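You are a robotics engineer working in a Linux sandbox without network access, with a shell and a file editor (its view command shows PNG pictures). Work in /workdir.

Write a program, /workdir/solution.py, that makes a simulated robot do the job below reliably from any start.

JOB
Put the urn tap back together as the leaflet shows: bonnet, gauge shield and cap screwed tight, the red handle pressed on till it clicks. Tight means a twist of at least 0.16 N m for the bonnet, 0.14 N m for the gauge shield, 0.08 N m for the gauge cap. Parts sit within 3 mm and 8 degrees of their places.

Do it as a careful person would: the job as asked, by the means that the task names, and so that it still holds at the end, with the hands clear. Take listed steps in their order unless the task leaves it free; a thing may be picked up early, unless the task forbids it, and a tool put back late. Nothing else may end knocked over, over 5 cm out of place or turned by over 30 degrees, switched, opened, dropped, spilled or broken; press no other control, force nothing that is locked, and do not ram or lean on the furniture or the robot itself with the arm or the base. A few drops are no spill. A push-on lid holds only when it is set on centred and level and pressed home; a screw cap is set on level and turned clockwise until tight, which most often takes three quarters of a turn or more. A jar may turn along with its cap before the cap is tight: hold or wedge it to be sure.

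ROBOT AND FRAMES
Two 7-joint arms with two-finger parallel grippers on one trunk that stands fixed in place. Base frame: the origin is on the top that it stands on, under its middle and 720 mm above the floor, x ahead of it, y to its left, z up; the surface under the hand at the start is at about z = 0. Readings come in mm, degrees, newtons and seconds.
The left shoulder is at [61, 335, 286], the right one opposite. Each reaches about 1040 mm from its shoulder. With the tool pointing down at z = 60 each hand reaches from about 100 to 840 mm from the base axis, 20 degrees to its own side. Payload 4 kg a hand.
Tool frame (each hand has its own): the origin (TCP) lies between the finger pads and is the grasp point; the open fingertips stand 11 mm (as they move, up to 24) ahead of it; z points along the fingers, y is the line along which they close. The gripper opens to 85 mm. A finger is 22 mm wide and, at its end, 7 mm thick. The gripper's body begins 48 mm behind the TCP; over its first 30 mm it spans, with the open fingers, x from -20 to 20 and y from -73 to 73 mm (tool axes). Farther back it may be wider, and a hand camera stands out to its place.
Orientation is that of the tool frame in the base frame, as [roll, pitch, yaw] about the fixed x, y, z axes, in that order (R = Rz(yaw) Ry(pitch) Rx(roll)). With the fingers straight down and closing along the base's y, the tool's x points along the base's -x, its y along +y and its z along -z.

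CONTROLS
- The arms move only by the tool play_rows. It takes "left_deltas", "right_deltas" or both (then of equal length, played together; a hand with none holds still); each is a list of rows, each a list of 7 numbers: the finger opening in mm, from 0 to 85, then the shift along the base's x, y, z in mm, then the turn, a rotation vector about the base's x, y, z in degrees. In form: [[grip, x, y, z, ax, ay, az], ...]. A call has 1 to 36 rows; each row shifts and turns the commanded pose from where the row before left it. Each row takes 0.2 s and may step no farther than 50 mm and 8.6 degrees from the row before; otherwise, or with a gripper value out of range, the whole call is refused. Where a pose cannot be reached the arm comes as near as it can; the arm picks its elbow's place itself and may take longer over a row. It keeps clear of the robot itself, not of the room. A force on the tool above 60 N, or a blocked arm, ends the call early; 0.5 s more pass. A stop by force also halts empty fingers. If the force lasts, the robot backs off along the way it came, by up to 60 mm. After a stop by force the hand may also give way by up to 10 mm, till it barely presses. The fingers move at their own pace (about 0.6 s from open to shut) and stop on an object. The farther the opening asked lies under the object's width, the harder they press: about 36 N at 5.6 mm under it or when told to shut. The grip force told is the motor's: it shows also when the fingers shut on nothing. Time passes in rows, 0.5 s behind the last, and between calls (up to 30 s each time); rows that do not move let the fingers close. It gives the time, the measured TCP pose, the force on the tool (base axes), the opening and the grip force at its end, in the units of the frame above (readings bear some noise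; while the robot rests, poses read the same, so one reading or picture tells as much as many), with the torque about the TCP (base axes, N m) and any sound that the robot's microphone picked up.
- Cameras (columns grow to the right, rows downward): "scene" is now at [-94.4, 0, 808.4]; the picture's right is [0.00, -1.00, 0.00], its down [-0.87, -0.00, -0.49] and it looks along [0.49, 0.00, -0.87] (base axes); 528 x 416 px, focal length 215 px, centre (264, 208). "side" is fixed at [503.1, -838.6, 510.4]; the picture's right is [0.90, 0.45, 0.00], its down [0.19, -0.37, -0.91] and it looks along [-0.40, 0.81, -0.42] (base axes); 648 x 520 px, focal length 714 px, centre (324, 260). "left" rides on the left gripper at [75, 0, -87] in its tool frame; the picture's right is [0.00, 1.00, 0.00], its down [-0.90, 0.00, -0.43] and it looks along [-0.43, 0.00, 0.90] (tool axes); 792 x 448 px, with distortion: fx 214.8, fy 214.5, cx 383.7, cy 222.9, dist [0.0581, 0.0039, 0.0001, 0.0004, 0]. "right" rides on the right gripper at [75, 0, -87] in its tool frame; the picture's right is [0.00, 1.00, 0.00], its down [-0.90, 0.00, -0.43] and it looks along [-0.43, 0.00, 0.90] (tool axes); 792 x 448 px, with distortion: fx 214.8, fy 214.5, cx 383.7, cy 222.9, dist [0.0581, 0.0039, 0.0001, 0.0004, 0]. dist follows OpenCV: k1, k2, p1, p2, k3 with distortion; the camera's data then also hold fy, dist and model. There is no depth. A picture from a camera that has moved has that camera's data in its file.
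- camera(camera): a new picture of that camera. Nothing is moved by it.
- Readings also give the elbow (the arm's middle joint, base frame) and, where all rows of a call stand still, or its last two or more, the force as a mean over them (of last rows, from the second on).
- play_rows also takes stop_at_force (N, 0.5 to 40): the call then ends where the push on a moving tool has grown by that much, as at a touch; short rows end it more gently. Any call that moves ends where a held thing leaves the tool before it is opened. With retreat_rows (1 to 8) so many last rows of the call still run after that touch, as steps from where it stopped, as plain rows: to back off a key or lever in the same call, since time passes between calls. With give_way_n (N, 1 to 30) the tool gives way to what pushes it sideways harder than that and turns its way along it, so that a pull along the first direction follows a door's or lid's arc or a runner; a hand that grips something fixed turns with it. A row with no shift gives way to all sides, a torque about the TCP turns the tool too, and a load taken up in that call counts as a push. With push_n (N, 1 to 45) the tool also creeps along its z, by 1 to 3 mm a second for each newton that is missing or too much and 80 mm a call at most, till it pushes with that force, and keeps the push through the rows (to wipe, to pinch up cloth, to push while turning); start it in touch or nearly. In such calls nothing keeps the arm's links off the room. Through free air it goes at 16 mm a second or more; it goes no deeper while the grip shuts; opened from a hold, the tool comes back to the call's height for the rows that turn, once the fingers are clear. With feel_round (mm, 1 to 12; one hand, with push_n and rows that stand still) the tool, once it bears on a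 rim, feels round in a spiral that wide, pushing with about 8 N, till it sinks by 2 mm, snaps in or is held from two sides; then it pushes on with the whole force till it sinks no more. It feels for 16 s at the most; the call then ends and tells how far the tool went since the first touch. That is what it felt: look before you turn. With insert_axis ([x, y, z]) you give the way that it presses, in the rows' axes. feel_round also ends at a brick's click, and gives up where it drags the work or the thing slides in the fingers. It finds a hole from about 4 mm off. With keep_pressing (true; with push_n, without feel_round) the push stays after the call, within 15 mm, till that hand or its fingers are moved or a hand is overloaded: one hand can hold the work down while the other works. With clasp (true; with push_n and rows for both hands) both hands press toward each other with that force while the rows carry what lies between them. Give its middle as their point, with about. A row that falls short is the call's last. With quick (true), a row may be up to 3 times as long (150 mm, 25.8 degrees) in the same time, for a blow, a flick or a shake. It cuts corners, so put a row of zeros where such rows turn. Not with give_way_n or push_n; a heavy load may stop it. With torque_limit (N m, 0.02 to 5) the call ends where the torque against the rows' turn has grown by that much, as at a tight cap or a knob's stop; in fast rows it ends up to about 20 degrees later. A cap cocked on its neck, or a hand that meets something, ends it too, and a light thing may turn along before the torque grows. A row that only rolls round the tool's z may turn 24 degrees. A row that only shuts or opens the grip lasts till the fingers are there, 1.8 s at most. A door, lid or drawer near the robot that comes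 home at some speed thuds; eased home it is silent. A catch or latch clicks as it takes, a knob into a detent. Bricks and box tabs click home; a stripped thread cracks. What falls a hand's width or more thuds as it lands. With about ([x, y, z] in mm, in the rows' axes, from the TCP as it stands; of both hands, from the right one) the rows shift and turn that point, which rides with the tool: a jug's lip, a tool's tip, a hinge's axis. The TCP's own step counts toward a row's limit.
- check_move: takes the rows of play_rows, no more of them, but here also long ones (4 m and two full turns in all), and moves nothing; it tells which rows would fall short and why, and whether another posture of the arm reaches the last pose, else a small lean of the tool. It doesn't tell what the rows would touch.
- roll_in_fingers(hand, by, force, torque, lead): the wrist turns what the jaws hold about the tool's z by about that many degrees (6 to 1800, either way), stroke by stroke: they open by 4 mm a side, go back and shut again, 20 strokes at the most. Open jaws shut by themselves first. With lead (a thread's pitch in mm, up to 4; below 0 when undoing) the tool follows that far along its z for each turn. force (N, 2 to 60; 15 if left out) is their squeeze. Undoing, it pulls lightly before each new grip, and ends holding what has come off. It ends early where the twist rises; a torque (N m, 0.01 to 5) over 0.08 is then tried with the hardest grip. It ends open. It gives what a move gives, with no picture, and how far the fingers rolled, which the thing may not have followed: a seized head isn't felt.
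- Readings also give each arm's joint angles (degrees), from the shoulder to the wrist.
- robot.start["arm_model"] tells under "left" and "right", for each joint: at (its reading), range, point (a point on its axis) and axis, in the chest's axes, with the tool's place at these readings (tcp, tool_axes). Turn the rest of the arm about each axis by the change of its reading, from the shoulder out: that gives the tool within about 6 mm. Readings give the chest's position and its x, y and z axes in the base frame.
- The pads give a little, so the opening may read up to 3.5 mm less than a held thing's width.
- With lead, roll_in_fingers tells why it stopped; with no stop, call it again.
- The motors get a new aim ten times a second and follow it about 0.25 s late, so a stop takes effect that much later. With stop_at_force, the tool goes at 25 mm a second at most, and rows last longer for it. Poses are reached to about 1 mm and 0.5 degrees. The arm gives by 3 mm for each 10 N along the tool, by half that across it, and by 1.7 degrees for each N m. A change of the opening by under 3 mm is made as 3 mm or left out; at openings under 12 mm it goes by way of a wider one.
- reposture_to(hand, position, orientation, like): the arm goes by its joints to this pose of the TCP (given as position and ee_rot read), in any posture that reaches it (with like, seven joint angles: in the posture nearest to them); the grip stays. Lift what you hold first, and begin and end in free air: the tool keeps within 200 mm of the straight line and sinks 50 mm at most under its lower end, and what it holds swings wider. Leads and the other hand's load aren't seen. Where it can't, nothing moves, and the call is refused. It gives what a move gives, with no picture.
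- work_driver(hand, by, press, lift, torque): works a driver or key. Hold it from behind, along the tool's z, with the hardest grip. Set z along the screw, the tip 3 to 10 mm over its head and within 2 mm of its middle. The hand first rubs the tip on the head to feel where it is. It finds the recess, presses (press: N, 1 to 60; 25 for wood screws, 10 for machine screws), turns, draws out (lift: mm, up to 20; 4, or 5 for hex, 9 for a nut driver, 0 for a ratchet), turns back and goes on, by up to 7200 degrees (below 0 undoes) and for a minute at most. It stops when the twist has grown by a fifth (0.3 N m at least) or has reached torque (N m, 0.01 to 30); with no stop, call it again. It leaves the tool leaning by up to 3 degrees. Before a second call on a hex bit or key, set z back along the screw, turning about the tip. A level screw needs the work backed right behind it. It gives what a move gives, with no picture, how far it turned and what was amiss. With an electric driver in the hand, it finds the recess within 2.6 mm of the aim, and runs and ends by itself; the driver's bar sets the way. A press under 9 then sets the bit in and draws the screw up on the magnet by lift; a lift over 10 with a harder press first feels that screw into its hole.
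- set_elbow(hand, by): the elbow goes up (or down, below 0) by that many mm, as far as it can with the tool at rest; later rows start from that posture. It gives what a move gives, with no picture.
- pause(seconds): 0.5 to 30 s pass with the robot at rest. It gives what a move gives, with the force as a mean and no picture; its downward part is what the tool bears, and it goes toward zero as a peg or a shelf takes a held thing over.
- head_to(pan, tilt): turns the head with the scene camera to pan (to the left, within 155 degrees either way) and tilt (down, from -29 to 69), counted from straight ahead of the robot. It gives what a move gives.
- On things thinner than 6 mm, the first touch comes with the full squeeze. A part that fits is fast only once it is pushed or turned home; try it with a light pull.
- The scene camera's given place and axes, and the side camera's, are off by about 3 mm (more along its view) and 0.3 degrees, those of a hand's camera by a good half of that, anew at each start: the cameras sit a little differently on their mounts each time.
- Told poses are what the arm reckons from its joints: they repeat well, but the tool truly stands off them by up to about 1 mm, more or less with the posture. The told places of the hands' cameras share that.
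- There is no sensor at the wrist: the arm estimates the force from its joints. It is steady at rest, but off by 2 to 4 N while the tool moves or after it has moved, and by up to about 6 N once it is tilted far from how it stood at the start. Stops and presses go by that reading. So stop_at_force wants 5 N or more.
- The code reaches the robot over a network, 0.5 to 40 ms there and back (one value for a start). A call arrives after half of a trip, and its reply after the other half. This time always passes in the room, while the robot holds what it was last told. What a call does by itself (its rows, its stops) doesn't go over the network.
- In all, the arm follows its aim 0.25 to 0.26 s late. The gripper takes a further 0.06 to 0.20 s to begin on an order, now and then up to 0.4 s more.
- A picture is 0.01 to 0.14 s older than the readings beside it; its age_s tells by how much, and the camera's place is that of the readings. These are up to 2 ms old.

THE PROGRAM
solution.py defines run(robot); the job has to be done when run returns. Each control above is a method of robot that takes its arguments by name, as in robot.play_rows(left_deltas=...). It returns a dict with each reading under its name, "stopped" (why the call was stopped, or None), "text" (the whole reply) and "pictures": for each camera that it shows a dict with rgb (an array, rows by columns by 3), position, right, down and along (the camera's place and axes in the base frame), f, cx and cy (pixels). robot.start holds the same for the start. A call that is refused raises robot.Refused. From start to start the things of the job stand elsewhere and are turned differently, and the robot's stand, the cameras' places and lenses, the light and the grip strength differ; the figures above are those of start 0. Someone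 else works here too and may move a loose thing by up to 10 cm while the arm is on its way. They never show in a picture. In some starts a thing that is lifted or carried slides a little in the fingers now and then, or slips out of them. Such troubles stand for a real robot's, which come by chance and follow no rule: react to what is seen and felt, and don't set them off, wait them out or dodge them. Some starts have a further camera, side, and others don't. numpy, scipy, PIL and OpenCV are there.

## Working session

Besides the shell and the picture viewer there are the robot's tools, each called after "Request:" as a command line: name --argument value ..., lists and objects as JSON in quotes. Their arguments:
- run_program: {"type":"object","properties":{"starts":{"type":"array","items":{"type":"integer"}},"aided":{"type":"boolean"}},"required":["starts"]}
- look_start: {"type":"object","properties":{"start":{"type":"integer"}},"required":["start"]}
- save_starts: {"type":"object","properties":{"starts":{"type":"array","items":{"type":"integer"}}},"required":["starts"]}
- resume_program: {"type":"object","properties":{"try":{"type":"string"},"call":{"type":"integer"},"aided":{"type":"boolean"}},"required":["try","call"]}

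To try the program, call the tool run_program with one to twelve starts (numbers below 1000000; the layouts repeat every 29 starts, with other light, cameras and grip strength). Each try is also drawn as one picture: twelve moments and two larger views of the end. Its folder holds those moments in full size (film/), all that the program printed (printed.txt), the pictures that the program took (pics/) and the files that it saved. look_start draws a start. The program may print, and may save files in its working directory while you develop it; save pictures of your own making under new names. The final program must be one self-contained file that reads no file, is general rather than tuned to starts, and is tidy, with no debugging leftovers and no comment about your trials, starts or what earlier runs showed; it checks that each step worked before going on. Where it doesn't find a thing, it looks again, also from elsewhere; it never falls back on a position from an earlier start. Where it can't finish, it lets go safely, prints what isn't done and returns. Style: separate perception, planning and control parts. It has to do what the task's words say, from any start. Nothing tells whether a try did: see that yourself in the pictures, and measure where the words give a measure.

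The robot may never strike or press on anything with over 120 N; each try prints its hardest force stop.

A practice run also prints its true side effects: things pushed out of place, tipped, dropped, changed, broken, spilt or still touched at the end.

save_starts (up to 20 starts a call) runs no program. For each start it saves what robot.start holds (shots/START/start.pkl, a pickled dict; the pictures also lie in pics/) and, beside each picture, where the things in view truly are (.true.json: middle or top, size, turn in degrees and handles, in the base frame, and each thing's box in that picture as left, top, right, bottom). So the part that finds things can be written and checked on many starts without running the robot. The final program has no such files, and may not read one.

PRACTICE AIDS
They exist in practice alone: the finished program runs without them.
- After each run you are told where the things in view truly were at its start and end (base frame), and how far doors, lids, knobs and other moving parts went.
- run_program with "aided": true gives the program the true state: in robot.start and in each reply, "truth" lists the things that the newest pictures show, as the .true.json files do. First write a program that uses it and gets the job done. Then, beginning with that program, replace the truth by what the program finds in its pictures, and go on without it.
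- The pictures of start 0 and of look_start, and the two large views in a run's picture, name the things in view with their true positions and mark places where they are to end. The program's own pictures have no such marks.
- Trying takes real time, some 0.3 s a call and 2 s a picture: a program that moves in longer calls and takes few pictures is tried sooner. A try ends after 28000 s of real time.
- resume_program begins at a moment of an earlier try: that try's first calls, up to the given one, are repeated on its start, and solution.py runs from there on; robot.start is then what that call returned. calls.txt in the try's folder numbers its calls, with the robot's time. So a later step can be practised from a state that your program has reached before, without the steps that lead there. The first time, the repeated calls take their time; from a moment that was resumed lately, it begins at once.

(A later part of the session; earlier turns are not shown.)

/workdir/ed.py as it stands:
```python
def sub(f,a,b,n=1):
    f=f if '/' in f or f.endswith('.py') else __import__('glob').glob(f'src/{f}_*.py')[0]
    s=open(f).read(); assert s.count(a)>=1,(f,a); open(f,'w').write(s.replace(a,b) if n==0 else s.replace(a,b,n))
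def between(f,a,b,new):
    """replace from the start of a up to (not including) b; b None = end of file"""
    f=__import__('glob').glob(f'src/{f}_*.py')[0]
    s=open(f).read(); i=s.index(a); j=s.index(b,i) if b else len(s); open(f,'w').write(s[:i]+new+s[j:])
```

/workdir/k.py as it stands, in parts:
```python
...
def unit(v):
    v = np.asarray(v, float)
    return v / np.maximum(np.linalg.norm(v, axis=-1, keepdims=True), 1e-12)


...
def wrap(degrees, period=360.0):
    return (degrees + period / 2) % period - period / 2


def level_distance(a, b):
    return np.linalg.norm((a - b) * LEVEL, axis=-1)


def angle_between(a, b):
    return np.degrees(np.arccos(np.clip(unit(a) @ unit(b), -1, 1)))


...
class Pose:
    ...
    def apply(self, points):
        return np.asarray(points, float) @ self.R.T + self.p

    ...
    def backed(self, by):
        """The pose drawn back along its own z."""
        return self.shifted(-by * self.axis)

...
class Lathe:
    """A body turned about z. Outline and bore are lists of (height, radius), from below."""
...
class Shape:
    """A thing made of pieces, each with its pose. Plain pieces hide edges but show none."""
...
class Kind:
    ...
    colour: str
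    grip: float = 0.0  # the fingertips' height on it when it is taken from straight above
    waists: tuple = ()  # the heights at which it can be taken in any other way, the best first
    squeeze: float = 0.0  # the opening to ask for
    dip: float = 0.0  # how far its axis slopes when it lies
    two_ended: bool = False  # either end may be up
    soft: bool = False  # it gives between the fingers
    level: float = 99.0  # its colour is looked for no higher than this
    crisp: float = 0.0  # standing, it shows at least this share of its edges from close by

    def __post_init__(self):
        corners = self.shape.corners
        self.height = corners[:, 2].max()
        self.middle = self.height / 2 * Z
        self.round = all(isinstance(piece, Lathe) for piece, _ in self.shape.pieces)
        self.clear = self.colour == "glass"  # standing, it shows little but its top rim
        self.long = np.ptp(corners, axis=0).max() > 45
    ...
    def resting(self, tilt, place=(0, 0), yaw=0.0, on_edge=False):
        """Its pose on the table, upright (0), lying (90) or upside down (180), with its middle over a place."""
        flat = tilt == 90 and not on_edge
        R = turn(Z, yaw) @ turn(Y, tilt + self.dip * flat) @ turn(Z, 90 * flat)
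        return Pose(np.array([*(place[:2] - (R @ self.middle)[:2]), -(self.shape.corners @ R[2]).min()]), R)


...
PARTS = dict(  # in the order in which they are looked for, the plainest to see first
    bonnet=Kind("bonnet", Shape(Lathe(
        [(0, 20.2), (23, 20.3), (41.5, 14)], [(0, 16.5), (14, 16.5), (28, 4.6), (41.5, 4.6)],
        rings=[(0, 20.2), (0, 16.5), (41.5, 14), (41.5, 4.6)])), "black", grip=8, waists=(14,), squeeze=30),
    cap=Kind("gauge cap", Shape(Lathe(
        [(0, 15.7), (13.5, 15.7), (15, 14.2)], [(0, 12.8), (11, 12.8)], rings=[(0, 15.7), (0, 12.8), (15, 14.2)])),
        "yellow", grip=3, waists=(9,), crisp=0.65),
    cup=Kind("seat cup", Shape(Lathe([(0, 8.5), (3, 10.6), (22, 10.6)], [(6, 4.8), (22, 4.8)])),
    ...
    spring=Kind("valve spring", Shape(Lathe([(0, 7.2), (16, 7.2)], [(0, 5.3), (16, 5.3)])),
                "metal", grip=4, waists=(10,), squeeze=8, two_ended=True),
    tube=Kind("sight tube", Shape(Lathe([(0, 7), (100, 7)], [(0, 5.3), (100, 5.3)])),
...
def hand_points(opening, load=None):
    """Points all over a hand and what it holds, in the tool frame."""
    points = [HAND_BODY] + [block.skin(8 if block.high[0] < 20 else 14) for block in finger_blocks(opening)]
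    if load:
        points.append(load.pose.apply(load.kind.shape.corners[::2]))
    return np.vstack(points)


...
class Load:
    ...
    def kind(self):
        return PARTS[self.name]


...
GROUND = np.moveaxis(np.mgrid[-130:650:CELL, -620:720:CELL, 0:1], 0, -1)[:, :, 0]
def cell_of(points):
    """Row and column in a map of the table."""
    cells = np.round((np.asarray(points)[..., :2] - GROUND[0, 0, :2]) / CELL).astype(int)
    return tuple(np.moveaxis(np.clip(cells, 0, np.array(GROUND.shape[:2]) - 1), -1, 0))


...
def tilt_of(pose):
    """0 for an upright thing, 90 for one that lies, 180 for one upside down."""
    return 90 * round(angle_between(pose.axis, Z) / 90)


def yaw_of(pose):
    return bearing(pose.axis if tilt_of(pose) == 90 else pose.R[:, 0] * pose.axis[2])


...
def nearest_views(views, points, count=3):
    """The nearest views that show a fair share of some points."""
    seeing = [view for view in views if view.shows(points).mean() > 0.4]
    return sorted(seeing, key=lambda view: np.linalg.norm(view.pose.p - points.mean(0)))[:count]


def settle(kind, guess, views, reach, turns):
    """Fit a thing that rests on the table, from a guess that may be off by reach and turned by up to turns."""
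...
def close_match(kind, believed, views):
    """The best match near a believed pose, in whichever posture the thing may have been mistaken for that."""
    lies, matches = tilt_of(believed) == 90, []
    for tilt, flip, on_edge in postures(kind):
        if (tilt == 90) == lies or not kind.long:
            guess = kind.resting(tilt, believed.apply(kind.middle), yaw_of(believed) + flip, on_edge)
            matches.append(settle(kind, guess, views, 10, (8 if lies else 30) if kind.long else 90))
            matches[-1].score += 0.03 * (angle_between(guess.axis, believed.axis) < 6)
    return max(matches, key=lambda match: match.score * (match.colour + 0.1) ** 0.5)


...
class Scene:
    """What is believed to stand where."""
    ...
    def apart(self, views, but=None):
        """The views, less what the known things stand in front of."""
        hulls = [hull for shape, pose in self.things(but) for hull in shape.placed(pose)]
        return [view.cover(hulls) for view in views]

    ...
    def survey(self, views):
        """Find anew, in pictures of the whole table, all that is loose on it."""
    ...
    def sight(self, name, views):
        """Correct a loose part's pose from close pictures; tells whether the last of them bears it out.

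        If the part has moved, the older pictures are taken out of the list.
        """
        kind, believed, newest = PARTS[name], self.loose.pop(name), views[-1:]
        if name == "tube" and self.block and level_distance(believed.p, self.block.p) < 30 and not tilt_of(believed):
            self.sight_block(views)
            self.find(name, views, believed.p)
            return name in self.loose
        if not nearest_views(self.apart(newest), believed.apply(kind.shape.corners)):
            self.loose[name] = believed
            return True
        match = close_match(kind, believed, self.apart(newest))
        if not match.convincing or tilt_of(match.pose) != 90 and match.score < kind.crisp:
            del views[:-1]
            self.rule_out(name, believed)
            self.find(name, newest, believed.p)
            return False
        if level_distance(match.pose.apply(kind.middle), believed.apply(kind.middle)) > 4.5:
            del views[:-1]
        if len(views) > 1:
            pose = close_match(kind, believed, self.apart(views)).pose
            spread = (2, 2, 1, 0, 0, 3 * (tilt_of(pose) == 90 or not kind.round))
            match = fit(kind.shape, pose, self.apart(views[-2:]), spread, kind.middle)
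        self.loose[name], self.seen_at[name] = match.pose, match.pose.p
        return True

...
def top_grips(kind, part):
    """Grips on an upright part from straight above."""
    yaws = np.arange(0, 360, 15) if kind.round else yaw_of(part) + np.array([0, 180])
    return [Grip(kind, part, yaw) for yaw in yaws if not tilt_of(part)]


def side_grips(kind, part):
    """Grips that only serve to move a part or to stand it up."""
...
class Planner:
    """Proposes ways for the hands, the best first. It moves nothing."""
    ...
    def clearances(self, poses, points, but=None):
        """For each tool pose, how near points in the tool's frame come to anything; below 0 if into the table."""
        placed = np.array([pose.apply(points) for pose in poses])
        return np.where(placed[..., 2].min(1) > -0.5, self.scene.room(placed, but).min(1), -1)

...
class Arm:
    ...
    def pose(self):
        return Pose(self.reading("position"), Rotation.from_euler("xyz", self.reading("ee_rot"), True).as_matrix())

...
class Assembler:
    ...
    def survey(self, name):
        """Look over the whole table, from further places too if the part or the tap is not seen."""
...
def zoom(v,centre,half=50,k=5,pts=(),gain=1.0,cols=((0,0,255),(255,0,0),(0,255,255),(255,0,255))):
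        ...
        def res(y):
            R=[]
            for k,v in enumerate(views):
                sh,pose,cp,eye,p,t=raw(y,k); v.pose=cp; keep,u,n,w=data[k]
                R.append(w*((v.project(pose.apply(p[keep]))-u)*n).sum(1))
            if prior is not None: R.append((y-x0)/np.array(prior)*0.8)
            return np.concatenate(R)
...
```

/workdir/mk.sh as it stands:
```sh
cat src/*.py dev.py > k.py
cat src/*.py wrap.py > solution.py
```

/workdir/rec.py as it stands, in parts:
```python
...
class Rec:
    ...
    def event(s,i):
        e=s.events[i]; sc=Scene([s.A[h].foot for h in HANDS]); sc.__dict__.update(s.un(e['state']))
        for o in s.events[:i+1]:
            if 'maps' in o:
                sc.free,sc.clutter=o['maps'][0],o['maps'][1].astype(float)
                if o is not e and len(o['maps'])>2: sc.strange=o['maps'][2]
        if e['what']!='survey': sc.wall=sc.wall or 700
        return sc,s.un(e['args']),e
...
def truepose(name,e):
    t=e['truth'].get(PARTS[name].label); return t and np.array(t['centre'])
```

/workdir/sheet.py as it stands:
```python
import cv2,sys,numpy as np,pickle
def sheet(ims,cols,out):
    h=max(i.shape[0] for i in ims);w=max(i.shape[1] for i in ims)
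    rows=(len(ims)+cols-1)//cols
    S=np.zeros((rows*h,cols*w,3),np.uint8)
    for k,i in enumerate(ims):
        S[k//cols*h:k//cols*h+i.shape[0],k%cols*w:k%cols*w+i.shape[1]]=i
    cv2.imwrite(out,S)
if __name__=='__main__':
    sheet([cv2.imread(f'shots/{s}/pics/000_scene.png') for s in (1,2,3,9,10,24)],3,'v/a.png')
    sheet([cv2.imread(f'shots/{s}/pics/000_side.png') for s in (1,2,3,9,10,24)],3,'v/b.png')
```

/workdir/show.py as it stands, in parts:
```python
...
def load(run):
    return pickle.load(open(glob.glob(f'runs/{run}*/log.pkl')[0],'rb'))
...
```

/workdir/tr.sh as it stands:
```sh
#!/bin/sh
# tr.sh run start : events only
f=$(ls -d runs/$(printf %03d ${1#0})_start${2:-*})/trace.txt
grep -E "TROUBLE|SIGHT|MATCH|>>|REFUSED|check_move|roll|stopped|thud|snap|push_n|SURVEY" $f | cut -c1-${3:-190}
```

View /workdir/v/spr8.png

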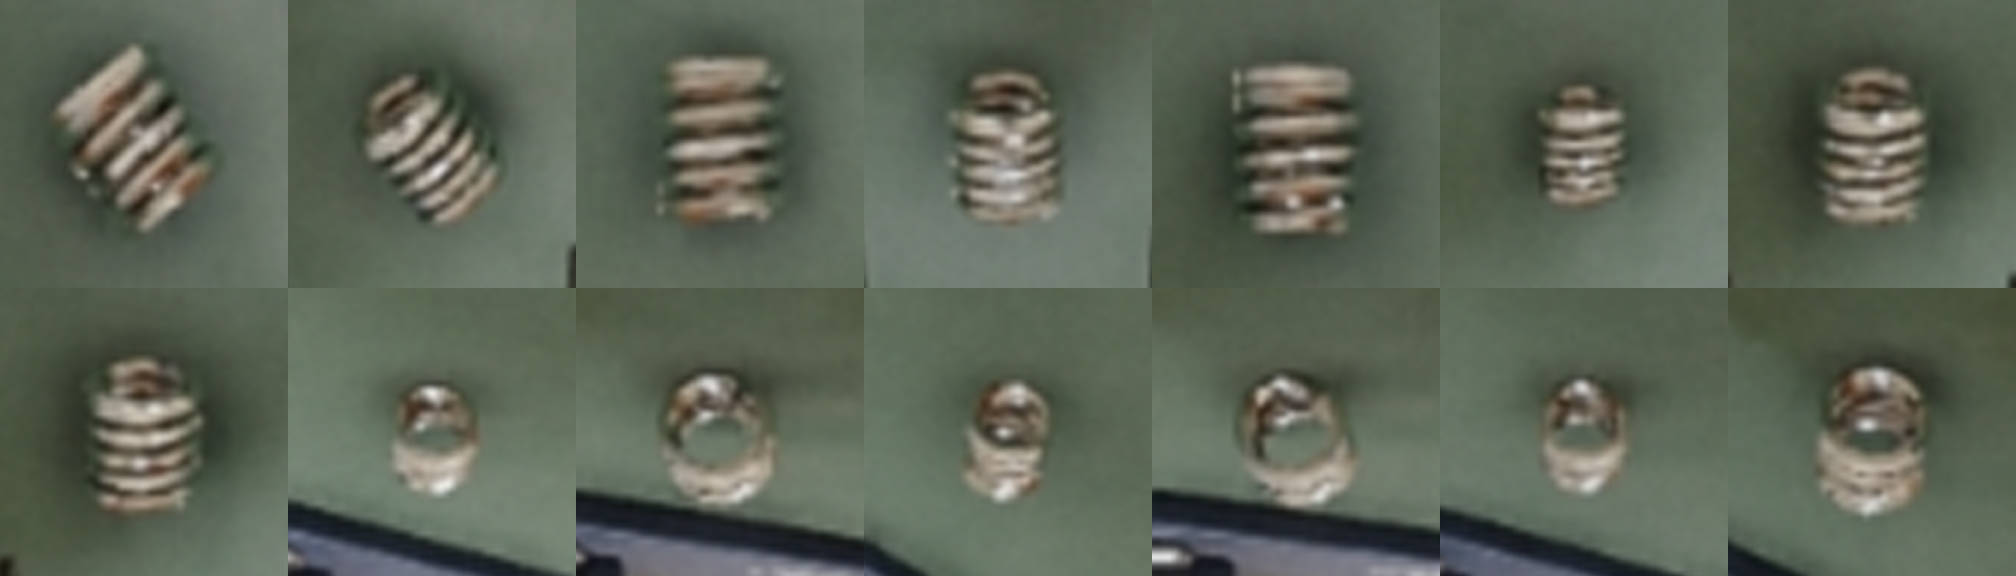

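```bash
cd /workdir && cat > t103.py <<'E'
from rec import *
import os
cases=[]
for d in sorted(glob.glob('runs/04[3-9]_start*')+glob.glob('runs/050_start*')):
    if not os.path.exists(d+'/rec.pkl'): continue
    run,st=d[5:8],d.split('start')[1]
    R=Rec(run,st)
    for i,e in enumerate(R.events):
        a=e['args'][0]; n=a if isinstance(a,str) else a[1] if isinstance(a,tuple) else None
        if n!='spring' or e['what']=='sight_target' or (run,st)==('050','5'): continue
        try: sc,args,e=R.event(i)
        except Exception as x: print(x); continue
        sc.free=sc.clutter=None
        cases.append((run,st,i,e['what'],sc.__dict__|dict(ruled_out=[],fixed=[]),args,e['truth'].get('valve spring')))
pickle.dump(cases,open('springcases.pkl','wb')); print(len(cases))
E
python t103.py; cat > t104.py <<'E'
from k import *
cases=pickle.load(open('springcases.pkl','rb'))
k=PARTS['spring']
def model(w,r=7.2,sides=True):
    hs=sorted({h for c in np.linspace(w/2,16-w/2,5) for h in (c-w/2,c+w/2)}) if w else [0,16]
    return Shape(Lathe([(0,r),(16,r)],[(0,5.3),(16,5.3)],rings=[(h,r) for h in hs]+[(0,5.3),(16,5.3)],sides=sides))
for label,sh in eval(sys.argv[1]):
    k.shape=sh; res={0:[],90:[]}
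    for run,st,i,what,state,args,t in cases:
        if what!='sight' or not t: continue
        sc=Scene([]); sc.__dict__.update(state); sc.loose=dict(sc.loose); sc.ruled_out=[]; sc.strange=np.zeros(GROUND.shape[:2],bool)
        if level_distance(sc.loose['spring'].p,np.array(t['centre']))>16: continue
        ok=sc.sight('spring',list(args[1])); p=sc.loose.get('spring'); tt=90*(45<t['tilt']<135)
        if not ok: res[tt].append('NO'); continue
        off=level_distance(p.apply(k.middle),np.array(t['centre']))
        res[tt].append('X' if tilt_of(p)!=tt else '%.1f'%off+('/%d'%abs(wrap(2*(yaw_of(p)-t['yaw']+90))/2) if tt else ''))
    print(label)
    for tt in res: print('  ',tt,' '.join(res[tt]))
E
(python t104.py "[('plain',model(0)),('w2',model(2))]" > o1.txt &); python t104.py "[('w1.6',model(1.6)),('w2.2 nosides',model(2.2,7.2,False))]"; sleep 3; cat o1.txt
```

```text
173
w1.6
   0 1.7 1.7 0.4 0.5 1.1 1.1 0.6 0.5 1.0 1.0 0.4 0.6 1.4 1.3 0.7 0.7 0.6 0.6 0.6 0.6 0.7 0.5 0.4 0.6 1.0 1.0 3.7 1.4 1.2 1.1 1.1 0.7 0.5 1.0 1.0 0.4 0.5 0.5 0.3 0.8 0.9 1.2 X 0.7 1.0 1.6 1.5 0.9 0.9
   90 X X 0.3/9 X 0.4/7 X X X 0.2/1 X 9.6/4 8.0/0 12.0/7 2.9/6 0.8/6 7.0/14 2.7/6 14.6/6 9.9/7 9.0/9 5.1/4 X 0.7/14 4.2/1 7.1/5 X X 4.6/5 4.8/3 4.6/2
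w2.2 nosides
   0 1.7 1.7 0.4 0.4 1.1 1.1 0.6 0.5 1.0 0.9 0.4 0.6 1.4 1.3 0.7 0.7 0.6 0.5 0.6 0.6 0.7 0.5 0.4 0.6 1.0 0.9 4.0 1.3 1.3 1.1 1.1 0.7 0.5 1.0 1.0 0.4 0.4 0.5 0.5 0.8 1.0 4.5 3.7 1.0 1.0 1.6 1.6 0.9 0.9
   90 X 1.1/27 3.0/6 X 1.3/4 0.3/27 1.1/0 0.5/1 1.0/0 0.7/0 9.2/4 8.6/0 12.0/7 3.2/4 3.0/8 3.4/9 2.9/6 14.5/6 8.9/7 10.0/9 4.8/11 X 3.0/10 4.2/1 7.7/6 X X 4.9/2 2.2/13 4.6/1
plain
   0 1.7 1.7 0.4 0.4 1.1 1.1 0.6 0.5 1.0 1.1 0.4 0.6 1.4 1.3 0.7 0.7 0.6 0.5 0.6 0.6 0.7 0.6 0.4 0.6 1.0 0.9 0.5 1.5 1.3 1.1 1.0 0.7 0.5 1.0 1.0 0.4 0.4 0.5 0.4 0.8 0.9 X 0.4 0.1 0.9 1.6 1.5 0.9 0.9
   90 X X X X 1.7/0 X X 0.7/0 1.1/1 1.1/1 0.2/1 2.7/3 7.9/7 1.0/6 2.4/8 0.4/7 8.6/0 4.3/2 4.5/5 5.4/2 0.5/1 3.2/3 0.6/10 0.6/6 0.9/3 8.1/86 0.7/2 1.0/3 1.8/0 1.0/0
w2
   0 1.7 1.7 0.4 0.4 1.1 1.1 0.6 0.5 1.0 1.0 0.4 0.6 1.4 1.3 0.7 0.7 0.6 0.5 0.6 0.6 0.7 0.5 0.4 0.6 1.0 0.9 3.8 1.4 1.2 1.1 1.1 0.7 0.5 1.0 1.0 0.4 0.4 0.5 0.4 0.8 0.9 4.6 X 0.7 1.0 1.6 1.5 0.9 0.9
   90 X 1.1/28 0.4/16 X X X 1.0/1 X 1.2/0 0.6/0 9.3/4 8.3/0 11.9/7 3.1/5 0.8/6 3.5/9 2.8/6 14.6/6 9.7/7 9.6/9 4.6/11 X 1.2/12 4.2/1 6.9/5 X X 5.0/2 4.9/3 4.5/1
```

```bash
cd /workdir && cat > t105.py <<'E'
from k import *
cases=pickle.load(open('springcases.pkl','rb'))
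k=PARTS['spring']
ims=[]
for run,st,i,what,state,args,t in cases:
    if what!='sight' or not t: continue
    sc=Scene([]); sc.__dict__.update(state); sc.loose=dict(sc.loose); b=sc.loose.pop('spring'); c=np.array(t['centre'])
    if level_distance(b.p,c)>16: continue
    tt=90*(45<t['tilt']<135)
    if not tt and run<'049': continue
    s=''
    for vs in (sc.apart(args[1][-1:]),sc.apart(args[1])):
        for tilt in (0,90):
            m=settle(k,k.resting(tilt,b.apply(k.middle),yaw_of(b)),vs,10,90)
            s+=' | %d %.2f %.2f off %.1f'%(tilt,m.score,m.colour,level_distance(m.pose.apply(k.middle),c))
    v=args[1][-1]
    print(run,st,i,tt,len(args[1]),'ang %2d'%angle_between(v.pose.p-c,Z),s)
    if not tt and len(ims)<14: ims.append(zoom(v,c,24,6))
cv2.imwrite('v/spr0.png',np.vstack([np.hstack(ims[:7]),np.hstack(ims[7:])]))
E
python t105.py
```

```text
049 0 15 0 1 ang  0  | 0 0.82 0.98 off 1.0 | 90 0.37 0.74 off 1.6 | 0 0.82 0.98 off 1.0 | 90 0.37 0.74 off 1.6
049 0 16 0 2 ang 26  | 0 0.78 0.85 off 1.0 | 90 0.44 0.78 off 0.6 | 0 0.78 0.92 off 1.0 | 90 0.37 0.81 off 0.5
049 1 23 0 1 ang  0  | 0 0.79 0.67 off 0.4 | 90 0.29 0.45 off 2.9 | 0 0.79 0.67 off 0.4 | 90 0.29 0.45 off 2.9
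049 1 24 0 2 ang 26  | 0 0.79 0.84 off 0.7 | 90 0.43 0.63 off 2.5 | 0 0.78 0.74 off 0.6 | 90 0.33 0.54 off 2.8
049 12 18 0 1 ang  0  | 0 0.78 0.69 off 1.4 | 90 0.33 0.48 off 3.8 | 0 0.78 0.69 off 1.4 | 90 0.33 0.48 off 3.8
049 12 19 0 2 ang 25  | 0 0.57 0.70 off 2.8 | 90 0.45 0.64 off 3.0 | 0 0.67 0.70 off 1.3 | 90 0.36 0.56 off 4.1
049 14 15 0 1 ang  0  | 0 0.81 0.82 off 0.7 | 90 0.33 0.58 off 3.2 | 0 0.81 0.82 off 0.7 | 90 0.33 0.58 off 3.2
049 14 16 0 2 ang  0  | 0 0.85 0.84 off 0.7 | 90 0.21 0.61 off 3.3 | 0 0.83 0.83 off 0.7 | 90 0.28 0.59 off 3.4
049 14 19 0 1 ang  0  | 0 0.96 0.65 off 0.6 | 90 0.33 0.46 off 2.3 | 0 0.96 0.65 off 0.6 | 90 0.33 0.46 off 2.3
049 14 20 0 2 ang 25  | 0 0.52 0.70 off 2.9 | 90 0.53 0.62 off 1.6 | 0 0.81 0.67 off 0.6 | 90 0.43 0.56 off 1.0
049 19 19 0 1 ang  0  | 0 0.87 0.86 off 0.6 | 90 0.30 0.63 off 3.4 | 0 0.87 0.86 off 0.6 | 90 0.30 0.63 off 3.4
049 19 20 0 2 ang 25  | 0 0.63 0.89 off 0.7 | 90 0.46 0.76 off 0.7 | 0 0.71 0.87 off 0.6 | 90 0.37 0.74 off 0.7
049 2 19 0 1 ang  1  | 0 0.97 0.86 off 0.7 | 90 0.42 0.63 off 2.5 | 0 0.97 0.86 off 0.7 | 90 0.42 0.63 off 2.5
049 2 20 0 2 ang 26  | 0 0.47 0.79 off 0.9 | 90 0.42 0.70 off 2.2 | 0 0.81 0.83 off 0.6 | 90 0.41 0.63 off 2.8
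049 21 15 0 1 ang  0  | 0 0.76 0.72 off 0.4 | 90 0.35 0.52 off 3.1 | 0 0.76 0.72 off 0.4 | 90 0.35 0.52 off 3.1
049 21 16 0 2 ang 25  | 0 0.78 0.82 off 0.6 | 90 0.56 0.61 off 3.0 | 0 0.75 0.77 off 0.6 | 90 0.40 0.54 off 3.0
049 27 19 0 1 ang  0  | 0 0.84 0.64 off 1.0 | 90 0.29 0.41 off 2.6 | 0 0.84 0.64 off 1.0 | 90 0.29 0.41 off 2.6
049 27 20 0 2 ang 25  | 0 0.73 0.77 off 0.8 | 90 0.43 0.69 off 2.3 | 0 0.78 0.71 off 0.9 | 90 0.33 0.56 off 3.8
049 28 15 0 1 ang 36  | 0 0.60 0.62 off 0.5 | 90 0.49 0.58 off 3.2 | 0 0.60 0.62 off 0.5 | 90 0.49 0.58 off 3.2
049 28 18 0 2 ang  0  | 0 0.89 0.72 off 1.3 | 90 0.30 0.53 off 2.1 | 0 0.86 0.71 off 1.5 | 90 0.37 0.52 off 2.8
049 28 19 0 3 ang 25  | 0 0.41 0.72 off 3.0 | 90 0.43 0.53 off 1.4 | 0 0.80 0.71 off 1.4 | 90 0.31 0.55 off 0.4
049 3 17 0 1 ang  0  | 0 0.74 0.56 off 1.1 | 90 0.30 0.38 off 4.2 | 0 0.74 0.56 off 1.1 | 90 0.30 0.38 off 4.2
049 3 18 0 2 ang 25  | 0 0.73 0.81 off 0.8 | 90 0.54 0.65 off 1.6 | 0 0.71 0.68 off 1.0 | 90 0.45 0.54 off 1.3
049 6 15 0 1 ang  1  | 0 0.81 0.66 off 0.7 | 90 0.38 0.47 off 3.3 | 0 0.81 0.66 off 0.7 | 90 0.38 0.47 off 3.3
049 6 16 0 2 ang 25  | 0 0.76 0.82 off 0.2 | 90 0.39 0.61 off 3.2 | 0 0.70 0.74 off 0.5 | 90 0.31 0.65 off 2.2
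050 10 59 0 1 ang  0  | 0 0.79 0.65 off 1.0 | 90 0.31 0.44 off 3.9 | 0 0.79 0.65 off 1.0 | 90 0.31 0.44 off 3.9
050 10 60 0 2 ang 26  | 0 0.74 0.84 off 0.5 | 90 0.42 0.77 off 2.2 | 0 0.75 0.75 off 1.0 | 90 0.35 0.59 off 2.9
050 11 45 0 1 ang  0  | 0 0.97 0.83 off 0.4 | 90 0.39 0.61 off 3.0 | 0 0.97 0.83 off 0.4 | 90 0.39 0.61 off 3.0
050 11 46 0 2 ang 25  | 0 0.74 0.76 off 0.4 | 90 0.53 0.66 off 2.5 | 0 0.83 0.79 off 0.4 | 90 0.44 0.65 off 2.1
050 8 3 0 1 ang  1  | 0 0.87 0.62 off 0.5 | 90 0.37 0.44 off 2.9 | 0 0.87 0.62 off 0.5 | 90 0.37 0.44 off 2.9
050 8 4 0 2 ang 25  | 0 0.78 0.60 off 0.5 | 90 0.61 0.53 off 1.5 | 0 0.83 0.61 off 0.5 | 90 0.34 0.50 off 1.8
050 8 42 90 1 ang  0  | 0 0.43 0.65 off 1.3 | 90 0.47 0.55 off 1.5 | 0 0.43 0.65 off 1.3 | 90 0.47 0.55 off 1.5
050 8 43 90 2 ang 26  | 0 0.46 0.58 off 2.7 | 90 0.41 0.58 off 3.9 | 0 0.47 0.56 off 1.9 | 90 0.41 0.57 off 1.5
050 8 58 90 1 ang  0  | 0 0.32 0.52 off 4.1 | 90 0.32 0.53 off 2.5 | 0 0.32 0.52 off 4.1 | 90 0.32 0.53 off 2.5
050 8 59 90 2 ang 26  | 0 0.52 0.73 off 2.0 | 90 0.44 0.70 off 0.9 | 0 0.45 0.68 off 1.9 | 90 0.39 0.63 off 1.3
050 8 74 90 1 ang  0  | 0 0.40 0.61 off 3.5 | 90 0.57 0.61 off 1.7 | 0 0.40 0.61 off 3.5 | 90 0.57 0.61 off 1.7
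050 8 75 90 2 ang 19  | 0 0.53 0.75 off 2.0 | 90 0.50 0.65 off 3.8 | 0 0.44 0.70 off 2.0 | 90 0.44 0.58 off 2.9
050 8 76 90 3 ang  1  | 0 0.39 0.57 off 2.7 | 90 0.48 0.54 off 2.3 | 0 0.40 0.65 off 2.6 | 90 0.44 0.61 off 1.7
050 8 77 90 4 ang 24  | 0 0.46 0.73 off 0.5 | 90 0.52 0.65 off 4.0 | 0 0.36 0.65 off 2.0 | 90 0.42 0.61 off 0.7
050 8 78 90 5 ang 18  | 0 0.47 0.72 off 1.5 | 90 0.50 0.60 off 4.1 | 0 0.40 0.63 off 2.7 | 90 0.44 0.61 off 0.7
050 8 79 90 6 ang 25  | 0 0.48 0.60 off 3.2 | 90 0.58 0.62 off 4.1 | 0 0.44 0.63 off 2.5 | 90 0.44 0.61 off 0.8
050 8 82 90 1 ang 68  | 0 0.36 0.50 off 9.5 | 90 0.60 0.71 off 0.2 | 0 0.36 0.50 off 9.5 | 90 0.60 0.71 off 0.2
050 8 83 90 1 ang 68  | 0 0.40 0.62 off 2.2 | 90 0.57 0.75 off 2.7 | 0 0.40 0.62 off 2.2 | 90 0.57 0.75 off 2.7
050 8 84 90 2 ang 74  | 0 0.48 0.57 off 0.2 | 90 0.50 0.63 off 7.9 | 0 0.39 0.61 off 1.3 | 90 0.57 0.69 off 2.5
050 8 85 90 2 ang 57  | 0 0.40 0.74 off 0.7 | 90 0.52 0.83 off 1.0 | 0 0.40 0.65 off 0.5 | 90 0.44 0.72 off 3.0
050 8 86 90 2 ang 58  | 0 0.43 0.72 off 1.9 | 90 0.58 0.74 off 1.3 | 0 0.39 0.72 off 0.9 | 90 0.48 0.77 off 1.6
050 8 87 90 3 ang 68  | 0 0.48 0.57 off 8.3 | 90 0.54 0.71 off 0.6 | 0 0.44 0.71 off 1.0 | 90 0.53 0.74 off 0.3
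050 8 88 90 4 ang 74  | 0 0.57 0.62 off 5.1 | 90 0.70 0.69 off 8.6 | 0 0.41 0.65 off 1.3 | 90 0.47 0.73 off 2.8
050 8 90 90 3 ang 73  | 0 0.43 0.66 off 7.9 | 90 0.59 0.71 off 6.3 | 0 0.32 0.53 off 6.1 | 90 0.52 0.71 off 4.4
050 8 91 90 4 ang 67  | 0 0.45 0.62 off 2.2 | 90 0.58 0.67 off 0.2 | 0 0.30 0.52 off 6.6 | 90 0.45 0.69 off 5.7
050 8 92 90 5 ang 58  | 0 0.40 0.69 off 1.0 | 90 0.53 0.71 off 1.0 | 0 0.30 0.52 off 6.5 | 90 0.42 0.69 off 6.3
050 8 93 90 6 ang 63  | 0 0.35 0.61 off 4.5 | 90 0.49 0.72 off 0.5 | 0 0.31 0.56 off 4.1 | 90 0.47 0.71 off 5.5
050 8 97 0 1 ang  0  | 0 0.75 0.79 off 0.8 | 90 0.33 0.57 off 3.0 | 0 0.75 0.79 off 0.8 | 90 0.33 0.57 off 3.0
050 8 98 0 2 ang 25  | 0 0.69 0.85 off 1.2 | 90 0.54 0.77 off 3.4 | 0 0.71 0.82 off 0.9 | 90 0.44 0.66 off 3.3
050 9 7 0 1 ang 10  | 0 0.50 0.61 off 3.3 | 90 0.56 0.56 off 2.6 | 0 0.50 0.61 off 3.3 | 90 0.56 0.56 off 2.6
050 9 8 0 2 ang 58  | 0 0.52 0.77 off 2.5 | 90 0.47 0.70 off 9.1 | 0 0.62 0.69 off 0.4 | 90 0.47 0.63 off 1.7
050 9 9 0 3 ang 10  | 0 0.54 0.55 off 3.1 | 90 0.51 0.46 off 3.9 | 0 0.66 0.65 off 0.3 | 90 0.45 0.58 off 1.6
050 9 10 0 4 ang 16  | 0 0.70 0.55 off 1.3 | 90 0.42 0.39 off 4.9 | 0 0.71 0.59 off 1.1 | 90 0.42 0.51 off 2.5
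050 9 13 0 1 ang  0  | 0 0.97 0.61 off 1.6 | 90 0.38 0.40 off 4.4 | 0 0.97 0.61 off 1.6 | 90 0.38 0.40 off 4.4
050 9 14 0 2 ang 25  | 0 0.79 0.72 off 1.2 | 90 0.46 0.59 off 1.9 | 0 0.86 0.67 off 1.5 | 90 0.35 0.55 off 3.2
050 9 59 90 1 ang  1  | 0 0.49 0.67 off 1.6 | 90 0.55 0.60 off 3.2 | 0 0.49 0.67 off 1.6 | 90 0.55 0.60 off 3.2
050 9 60 90 2 ang 58  | 0 0.54 0.53 off 4.8 | 90 0.67 0.60 off 1.7 | 0 0.42 0.50 off 5.2 | 90 0.43 0.59 off 0.6
050 9 61 90 3 ang 58  | 0 0.57 0.53 off 4.2 | 90 0.62 0.62 off 1.5 | 0 0.47 0.50 off 5.2 | 90 0.50 0.60 off 0.7
050 9 62 90 4 ang 68  | 0 0.46 0.39 off 6.1 | 90 0.42 0.50 off 2.5 | 0 0.41 0.44 off 5.7 | 90 0.51 0.56 off 1.4
050 9 63 90 5 ang 30  | 0 0.45 0.50 off 5.8 | 90 0.55 0.36 off 8.1 | 0 0.38 0.46 off 5.1 | 90 0.52 0.56 off 1.5
050 9 64 90 2 ang 20  | 0 0.50 0.61 off 2.4 | 90 0.63 0.66 off 0.7 | 0 0.51 0.60 off 1.3 | 90 0.56 0.59 off 0.8
050 9 65 90 2 ang 58  | 0 0.63 0.54 off 4.1 | 90 0.65 0.62 off 2.2 | 0 0.53 0.56 off 3.3 | 90 0.58 0.62 off 1.0
050 9 66 90 1 ang 30  | 0 0.55 0.49 off 5.2 | 90 0.60 0.50 off 1.8 | 0 0.55 0.49 off 5.2 | 90 0.60 0.50 off 1.8
050 9 67 90 2 ang 25  | 0 0.50 0.55 off 5.4 | 90 0.57 0.61 off 1.8 | 0 0.54 0.54 off 5.1 | 90 0.57 0.56 off 1.0
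050 9 70 0 1 ang  0  | 0 0.75 0.62 off 0.9 | 90 0.32 0.42 off 3.6 | 0 0.75 0.62 off 0.9 | 90 0.32 0.42 off 3.6
050 9 71 0 2 ang 25  | 0 0.68 0.85 off 0.4 | 90 0.45 0.72 off 2.6 | 0 0.73 0.74 off 0.9 | 90 0.37 0.59 off 2.2
```

View /workdir/v/spr0.png

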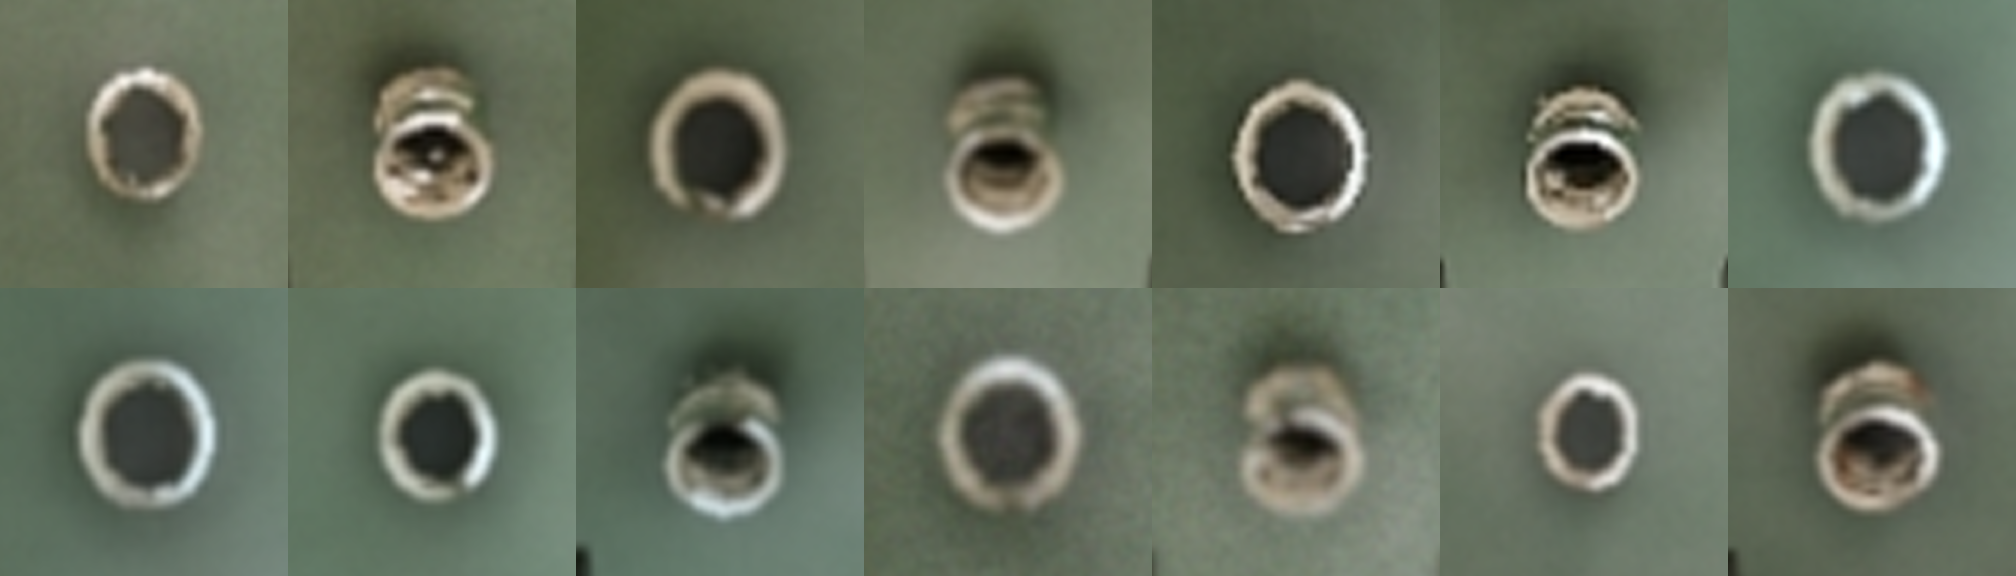

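```bash
cd /workdir && cat > fix10.py <<'E'
from ed import *
sub('g','''            matches.append(settle(kind, guess, views, 10, (8 if lies else 30) if kind.long else 90))
            matches[-1].score += 0.03 * (angle_between(guess.axis, believed.axis) < 6)
''','''            match = settle(kind, guess, views, 10, (8 if lies else 30) if kind.long else 90)
            match.score *= match.score > kind.crisp[tilt == 90]
            match.score += 0.03 * (angle_between(guess.axis, believed.axis) < 6)
            matches.append(match)
''')
sub('g','''        if not match.convincing or tilt_of(match.pose) != 90 and match.score < kind.crisp:
''','''        if not match.convincing:
''')
sub('g','''        if level_distance(match.pose.apply(kind.middle), believed.apply(kind.middle)) > 4.5:
''','''        shift = match.pose.apply(kind.middle) - believed.apply(kind.middle)
        if np.linalg.norm(np.cross(shift, unit(believed.p - views[-1].pose.p))) > 4.5:
''')
sub('c','''    crisp: float = 0.0  # standing, it shows at least this share of its edges from close by''',
'''    crisp: tuple = (0, 0)  # standing and lying, it shows at least this share of its edges from close by''')
sub('c','crisp=0.65','crisp=(0.65, 0.45)')
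sub('c','"metal", grip=4, waists=(10,), squeeze=8, two_ended=True)','"metal", grip=4, waists=(10,), squeeze=8, two_ended=True, crisp=(0.58, 0))')
E
python fix10.py; sh mk.sh; (python t104.py "[('plain',model(0))]" > o1.txt &) ; cat > t106.py <<'E'
from rec import *
R=Rec(50,10)
n=0
for i,e in enumerate(R.events):
    if e['what']=='sight' and e['args'][0]=='cap':
        n+=1
        if n>60: break
        sc,args,e=R.event(i); k=PARTS['cap']; b=sc.loose.pop('cap'); m=close_match(k,b,sc.apart(args[1][-1:]))
        print(i,'%d %.2f %s off %.0f'%(tilt_of(m.pose),m.score,m.convincing,level_distance(m.pose.p,truepose('cap',e))),end=' | ')
E
python t106.py; cat o1.txt
```

```text
3 0 1.03 True off 1 | 4 0 0.03 False off 55 | 6 0 1.03 True off 1 | 8 0 1.03 True off 1 | 10 0 0.03 False off 372 | 11 180 0.03 False off 371 | 12 180 0.03 False off 372 | 15 180 0.03 False off 140 | 16 180 0.03 False off 132 | 160 0 1.03 True off 1 | 162 0 0.03 False off 146 | 163 0 0.03 False off 146 | 164 180 0.03 False off 139 | 165 180 0.03 False off 129 | 166 0 0.03 False off 146 | 167 0 0.03 False off 146 | 175 0 0.03 False off 351 | 176 180 0.03 False off 353 | 177 0 0.03 False off 348 | 178 180 0.03 False off 353 | 179 180 0.03 False off 355 | 180 180 0.03 False off 354 | 181 90 0.03 False off 350 | 182 90 0.03 False off 352 | 183 90 0.03 False off 349 | 184 90 0.03 False off 352 | 188 0 0.03 False off 349 | 189 180 0.03 False off 353 | 190 180 0.03 False off 355 | 191 180 0.03 False off 353 | 192 180 0.03 False off 355 | 195 180 0.03 False off 286 | 196 180 0.03 False off 282 | 197 0 0.03 False off 278 | 198 180 0.03 False off 277 | 200 0 0.03 False off 277 | 201 180 0.03 False off 277 | 202 0 0.03 False off 279 | 203 180 0.03 False off 277 | 204 0 0.03 False off 278 | 205 180 0.03 False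 off 276 | 206 0 0.03 False off 279 | 208 0 0.03 False off 277 | 209 180 0.03 False off 276 | 210 0 0.03 False off 277 | 211 180 0.03 False off 276 | 212 90 0.03 False off 275 | 213 0 0.03 False off 277 | 214 0 0.03 False off 281 | 216 0 1.03 True off 1 | 218 0 0.03 False off 277 | 219 180 0.03 False off 276 | 220 90 0.03 False off 281 | 221 0 0.03 False off 278 | 222 0 0.03 False off 278 | 223 180 0.03 False off 276 | 225 0 1.03 True off 1 | 227 0 0.03 False off 278 | 228 180 0.03 False off 276 | 229 90 0.03 False off 286 | 
```

```bash
cd /workdir && cat runs/050_start9/printed.txt runs/050_start11/printed.txt; sh tr.sh 50 9 190 | grep -v check_move | awk '/=== seal/{f=1} /=== tube/{f=0} f' | head -40; sh tr.sh 50 7 190 | grep -v check_move | awk '/=== cup/{f=1} f' | head -12; grep -A10 "SURVEY" runs/050_start7/trace.txt | tail -12 | cut -c1-160
```

```text
setup done 300 bonnet 0 cap 0 cup 90 handle 99 seal 0 stem 97 shield 93 spring 90 tube 90
valve spring: stopped in row 6 (right hand): the arm was blocked; the commanded pose is now the measured one
gauge seal: the fingers did not close on it
sight tube: a pose is out of reach
calls 1109 t 2040.3 cpu 174
setup done 187 bonnet 90 cap 180 cup 180 handle 99 seal 0 stem 97 shield 93 spring 0 tube 90
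calls 1050 t 1883.5 cpu 155
771 1339.9 >> assemble =================== seal
776 1349.4 >> take left cost 0.6 lean 0
777 1349.4 E96 SIGHT 0.1s seal [ 154.8 -162.4    4.2] tilt 0 yaw -0 TRUE [154.0, -164.0, 4.0] tilt 0 (n777)
779 1351.6 E97 SIGHT 0.5s seal [ 154.8 -162.5    3.9] tilt 0 yaw 0 TRUE [154.0, -164.0, 4.0] tilt 0 (n779)
783 1359.0 !! TROUBLE in take the fingers did not close on it
783 1359.0 !! TROUBLE in assemble the fingers did not close on it
783 1359.0 >> recover 
785 1361.2 >> assemble =================== seal
785 1361.2 >> survey 
821 1411.5 E98 SURVEY 8.4s wall 705.0 tap (array([230.4, 130.9,  -0.5]), np.float64(-90.7)) block [240.1 279.2   0. ]
825 1433.6 >> take left cost 0.4 lean 0
826 1433.6 E99 SIGHT 0.1s seal [ 202.6 -140.8    4. ] tilt 0 yaw -0 TRUE [203.0, -142.0, 4.0] tilt 0 (n826)
828 1435.7 E100 SIGHT 0.5s seal [ 202.8 -140.8    3.4] tilt 0 yaw -0 TRUE [203.0, -142.0, 4.0] tilt 0 (n828)
838 1451.4 >> lower 
839 1451.4 E101 SIGHT_LOAD 0.1s seal slid False 0.59 0.58 held [-0.1 -0.  28.6] ax [ -0.2   0.  -57.3] | [177.1 116.7 151.8] tilt 0 yaw 29 TRUE [178.0, 115.0, 153.0] tilt 1 (n839)
841 1453.7 E102 SIGHT_LOAD 0.1s seal slid False 0.54 0.52 held [-0.1 -0.  28.6] ax [ -0.2   0.  -57.3] | [229.6  62.7 121. ] tilt 0 yaw 29 TRUE [230.0, 62.0, 122.0] tilt 1 (n841)
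841 1453.7 E103 SIGHT_TARGET 0.3s meets [229.2  62.9  89.6] rests [229.2  62.9  85.9] tap [229.9 130.6  -0.4]
851 1462.2 E104 SIGHT_LOAD 0.1s seal slid False 0.60 0.68 held [-0.1 -0.  28.6] ax [ -0.2   0.  -57.3] | [229.   63.1  89.4] tilt 0 yaw 30 TRUE [230.0, 62.0, 90.0] tilt 0 (n851)
853 1464.2 >> inspect 
859 1469.4 E105 SIGHT_FITTED 0.0s seal True | [229.2  62.8  69.6] tilt 0 yaw -91 TRUE [229.0, 62.0, 70.0] tilt 0 (n859)
256  446.2 >> assemble =================== cup
256  446.2 !! TROUBLE in assemble no hand can get at it
256  446.2 >> recover 
256  446.2 >> assemble =================== cup
256  446.2 >> survey 
288  498.0 E25 SURVEY 13.7s wall 702.5 tap (array([229.8, -11.2,  -0.1]), np.float64(-90.7)) block [281.3 166.8  -0.1]
288  498.0 !! TROUBLE in assemble no hand can get at it
288  498.0 >> recover 
288  498.0 >> assemble =================== cup
288  498.0 >> survey 
320  548.4 E26 SURVEY 15.2s wall 702.5 tap (array([229.8, -11.2,  -0.1]), np.float64(-90.7)) block [281.2 167.    0.1]
320  548.4 !! TROUBLE in assemble no hand can get at it
--
676 1133.6 E37 SURVEY 15.4s wall 702.5 tap (array([229.8, -11.2,  -0.1]), np.float64(-90.7)) block [281.3 167.1   0.2]
      bonnet [380.9 339.3  20.7] tilt 0 yaw -0 TRUE [381.0, 341.0, 21.0] tilt 90 (n676)
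      cap [ 206.3 -183.7    7.6] tilt 0 yaw 0 TRUE [206.0, -186.0, 8.0] tilt 180 (n676)
      cup [ 342.7 -195.4   10.9] tilt 0 yaw -0 TRUE [346.0, -196.0, 14.0] tilt 114 (n676)
      handle [183.3 132.7   8.5] tilt 99 yaw 90 TRUE [184.0, 133.0, 9.0] tilt 99 (n676)
      seal [ 266.1 -320.3    3.8] tilt 0 yaw -0 TRUE [266.0, -320.0, 4.0] tilt 0 (n676)
      stem [  98.2 -129.8    6.8] tilt 97 yaw -119 TRUE [100.0, -130.0, 7.0] tilt 97 (n676)
      shield [ 32.2 172.2  14. ] tilt 93 yaw 110 TRUE [33.0, 173.0, 14.0] tilt 93 (n676)
      spring [ 304.6 -291.4    8.2] tilt 0 yaw 0 TRUE [305.0, -290.0, 8.0] tilt 0 (n676)
      tube [353.1 185.6   6.4] tilt 90 yaw 30 TRUE [354.0, 187.0, 7.0] tilt 90 (n676)
676 1133.6 !! TROUBLE in assemble no hand can get at it
```

```bash
cd /workdir && cat o1.txt; cat > t107.py <<'E'
from rec import *
R=Rec(50,7)
sc,args,e=R.event(25); views=args[0]; c=truepose('cup',e)
vs=nearest_views(views,c[None],3)
sc.survey(views)
row=np.hstack([zoom(v,c,70,4) for v in vs])
i,j=cell_of(c); i//=2; j//=2
cl=np.hstack([cv2.resize(np.uint8(np.clip(sc.clutter[i-20:i+20,j-20:j+20,z]*4+20,0,255))[::-1,::-1],(420,420),interpolation=0) for z in (1,6,12,24)])
cv2.imwrite('v/cup7.png',np.vstack([row,np.dstack([cl]*3)]))
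P=Planner(sc,R.A); k=PARTS['cup']; part=sc.loose['cup']
best=[]
for g in top_grips(k,part)+side_grips(k,part):
    t=g.tool; pts=hand_points(g.opening); best.append((round(P.clearances([t,t.backed(20),t.backed(45)],pts,'cup').min(),1),g.yaw,g.lean,g.waist))
print(sorted(best)[::-1][:12])
E
python t107.py
```

```text
plain
   0 1.7 1.7 0.4 0.4 1.1 1.1 0.6 NO 1.0 1.1 0.4 0.6 1.4 1.3 0.7 0.7 0.6 0.5 0.6 0.6 0.7 0.6 0.4 0.6 1.0 0.9 0.5 1.5 1.3 1.1 1.0 0.7 0.5 1.0 1.0 0.4 0.4 0.5 0.4 0.8 0.9 X 0.4 0.1 0.9 1.6 1.5 0.9 0.9
   90 1.5/1 1.5/1 2.5/4 1.3/8 1.7/0 3.1/84 1.5/0 0.7/0 1.1/1 1.1/1 0.2/1 2.7/3 2.5/1 2.4/4 2.4/8 0.4/7 3.1/6 4.3/2 4.5/5 5.4/2 5.3/1 3.2/3 0.6/10 0.6/6 0.9/3 8.1/86 0.7/2 1.0/3 1.8/0 1.0/0
[(np.float64(-0.1), 180, 1, 16), (np.float64(-0.1), 165, 1, 16), (np.float64(-1.0), 240, -59, 16), (np.float64(-1.0), 225, -59, 16), (np.float64(-1.0), 180, -59, 16), (np.float64(-1.0), 165, -59, 16), (np.float64(-1.0), 45, 71, 16), (np.float64(-1.0), 0, 71, 16), (np.float64(-1.1), 195, 1, 16), (np.float64(-1.5), 0, 61, 16), (np.float64(-2.3), 345, 61, 16), (np.float64(-2.7), 60, 71, 16)]
```

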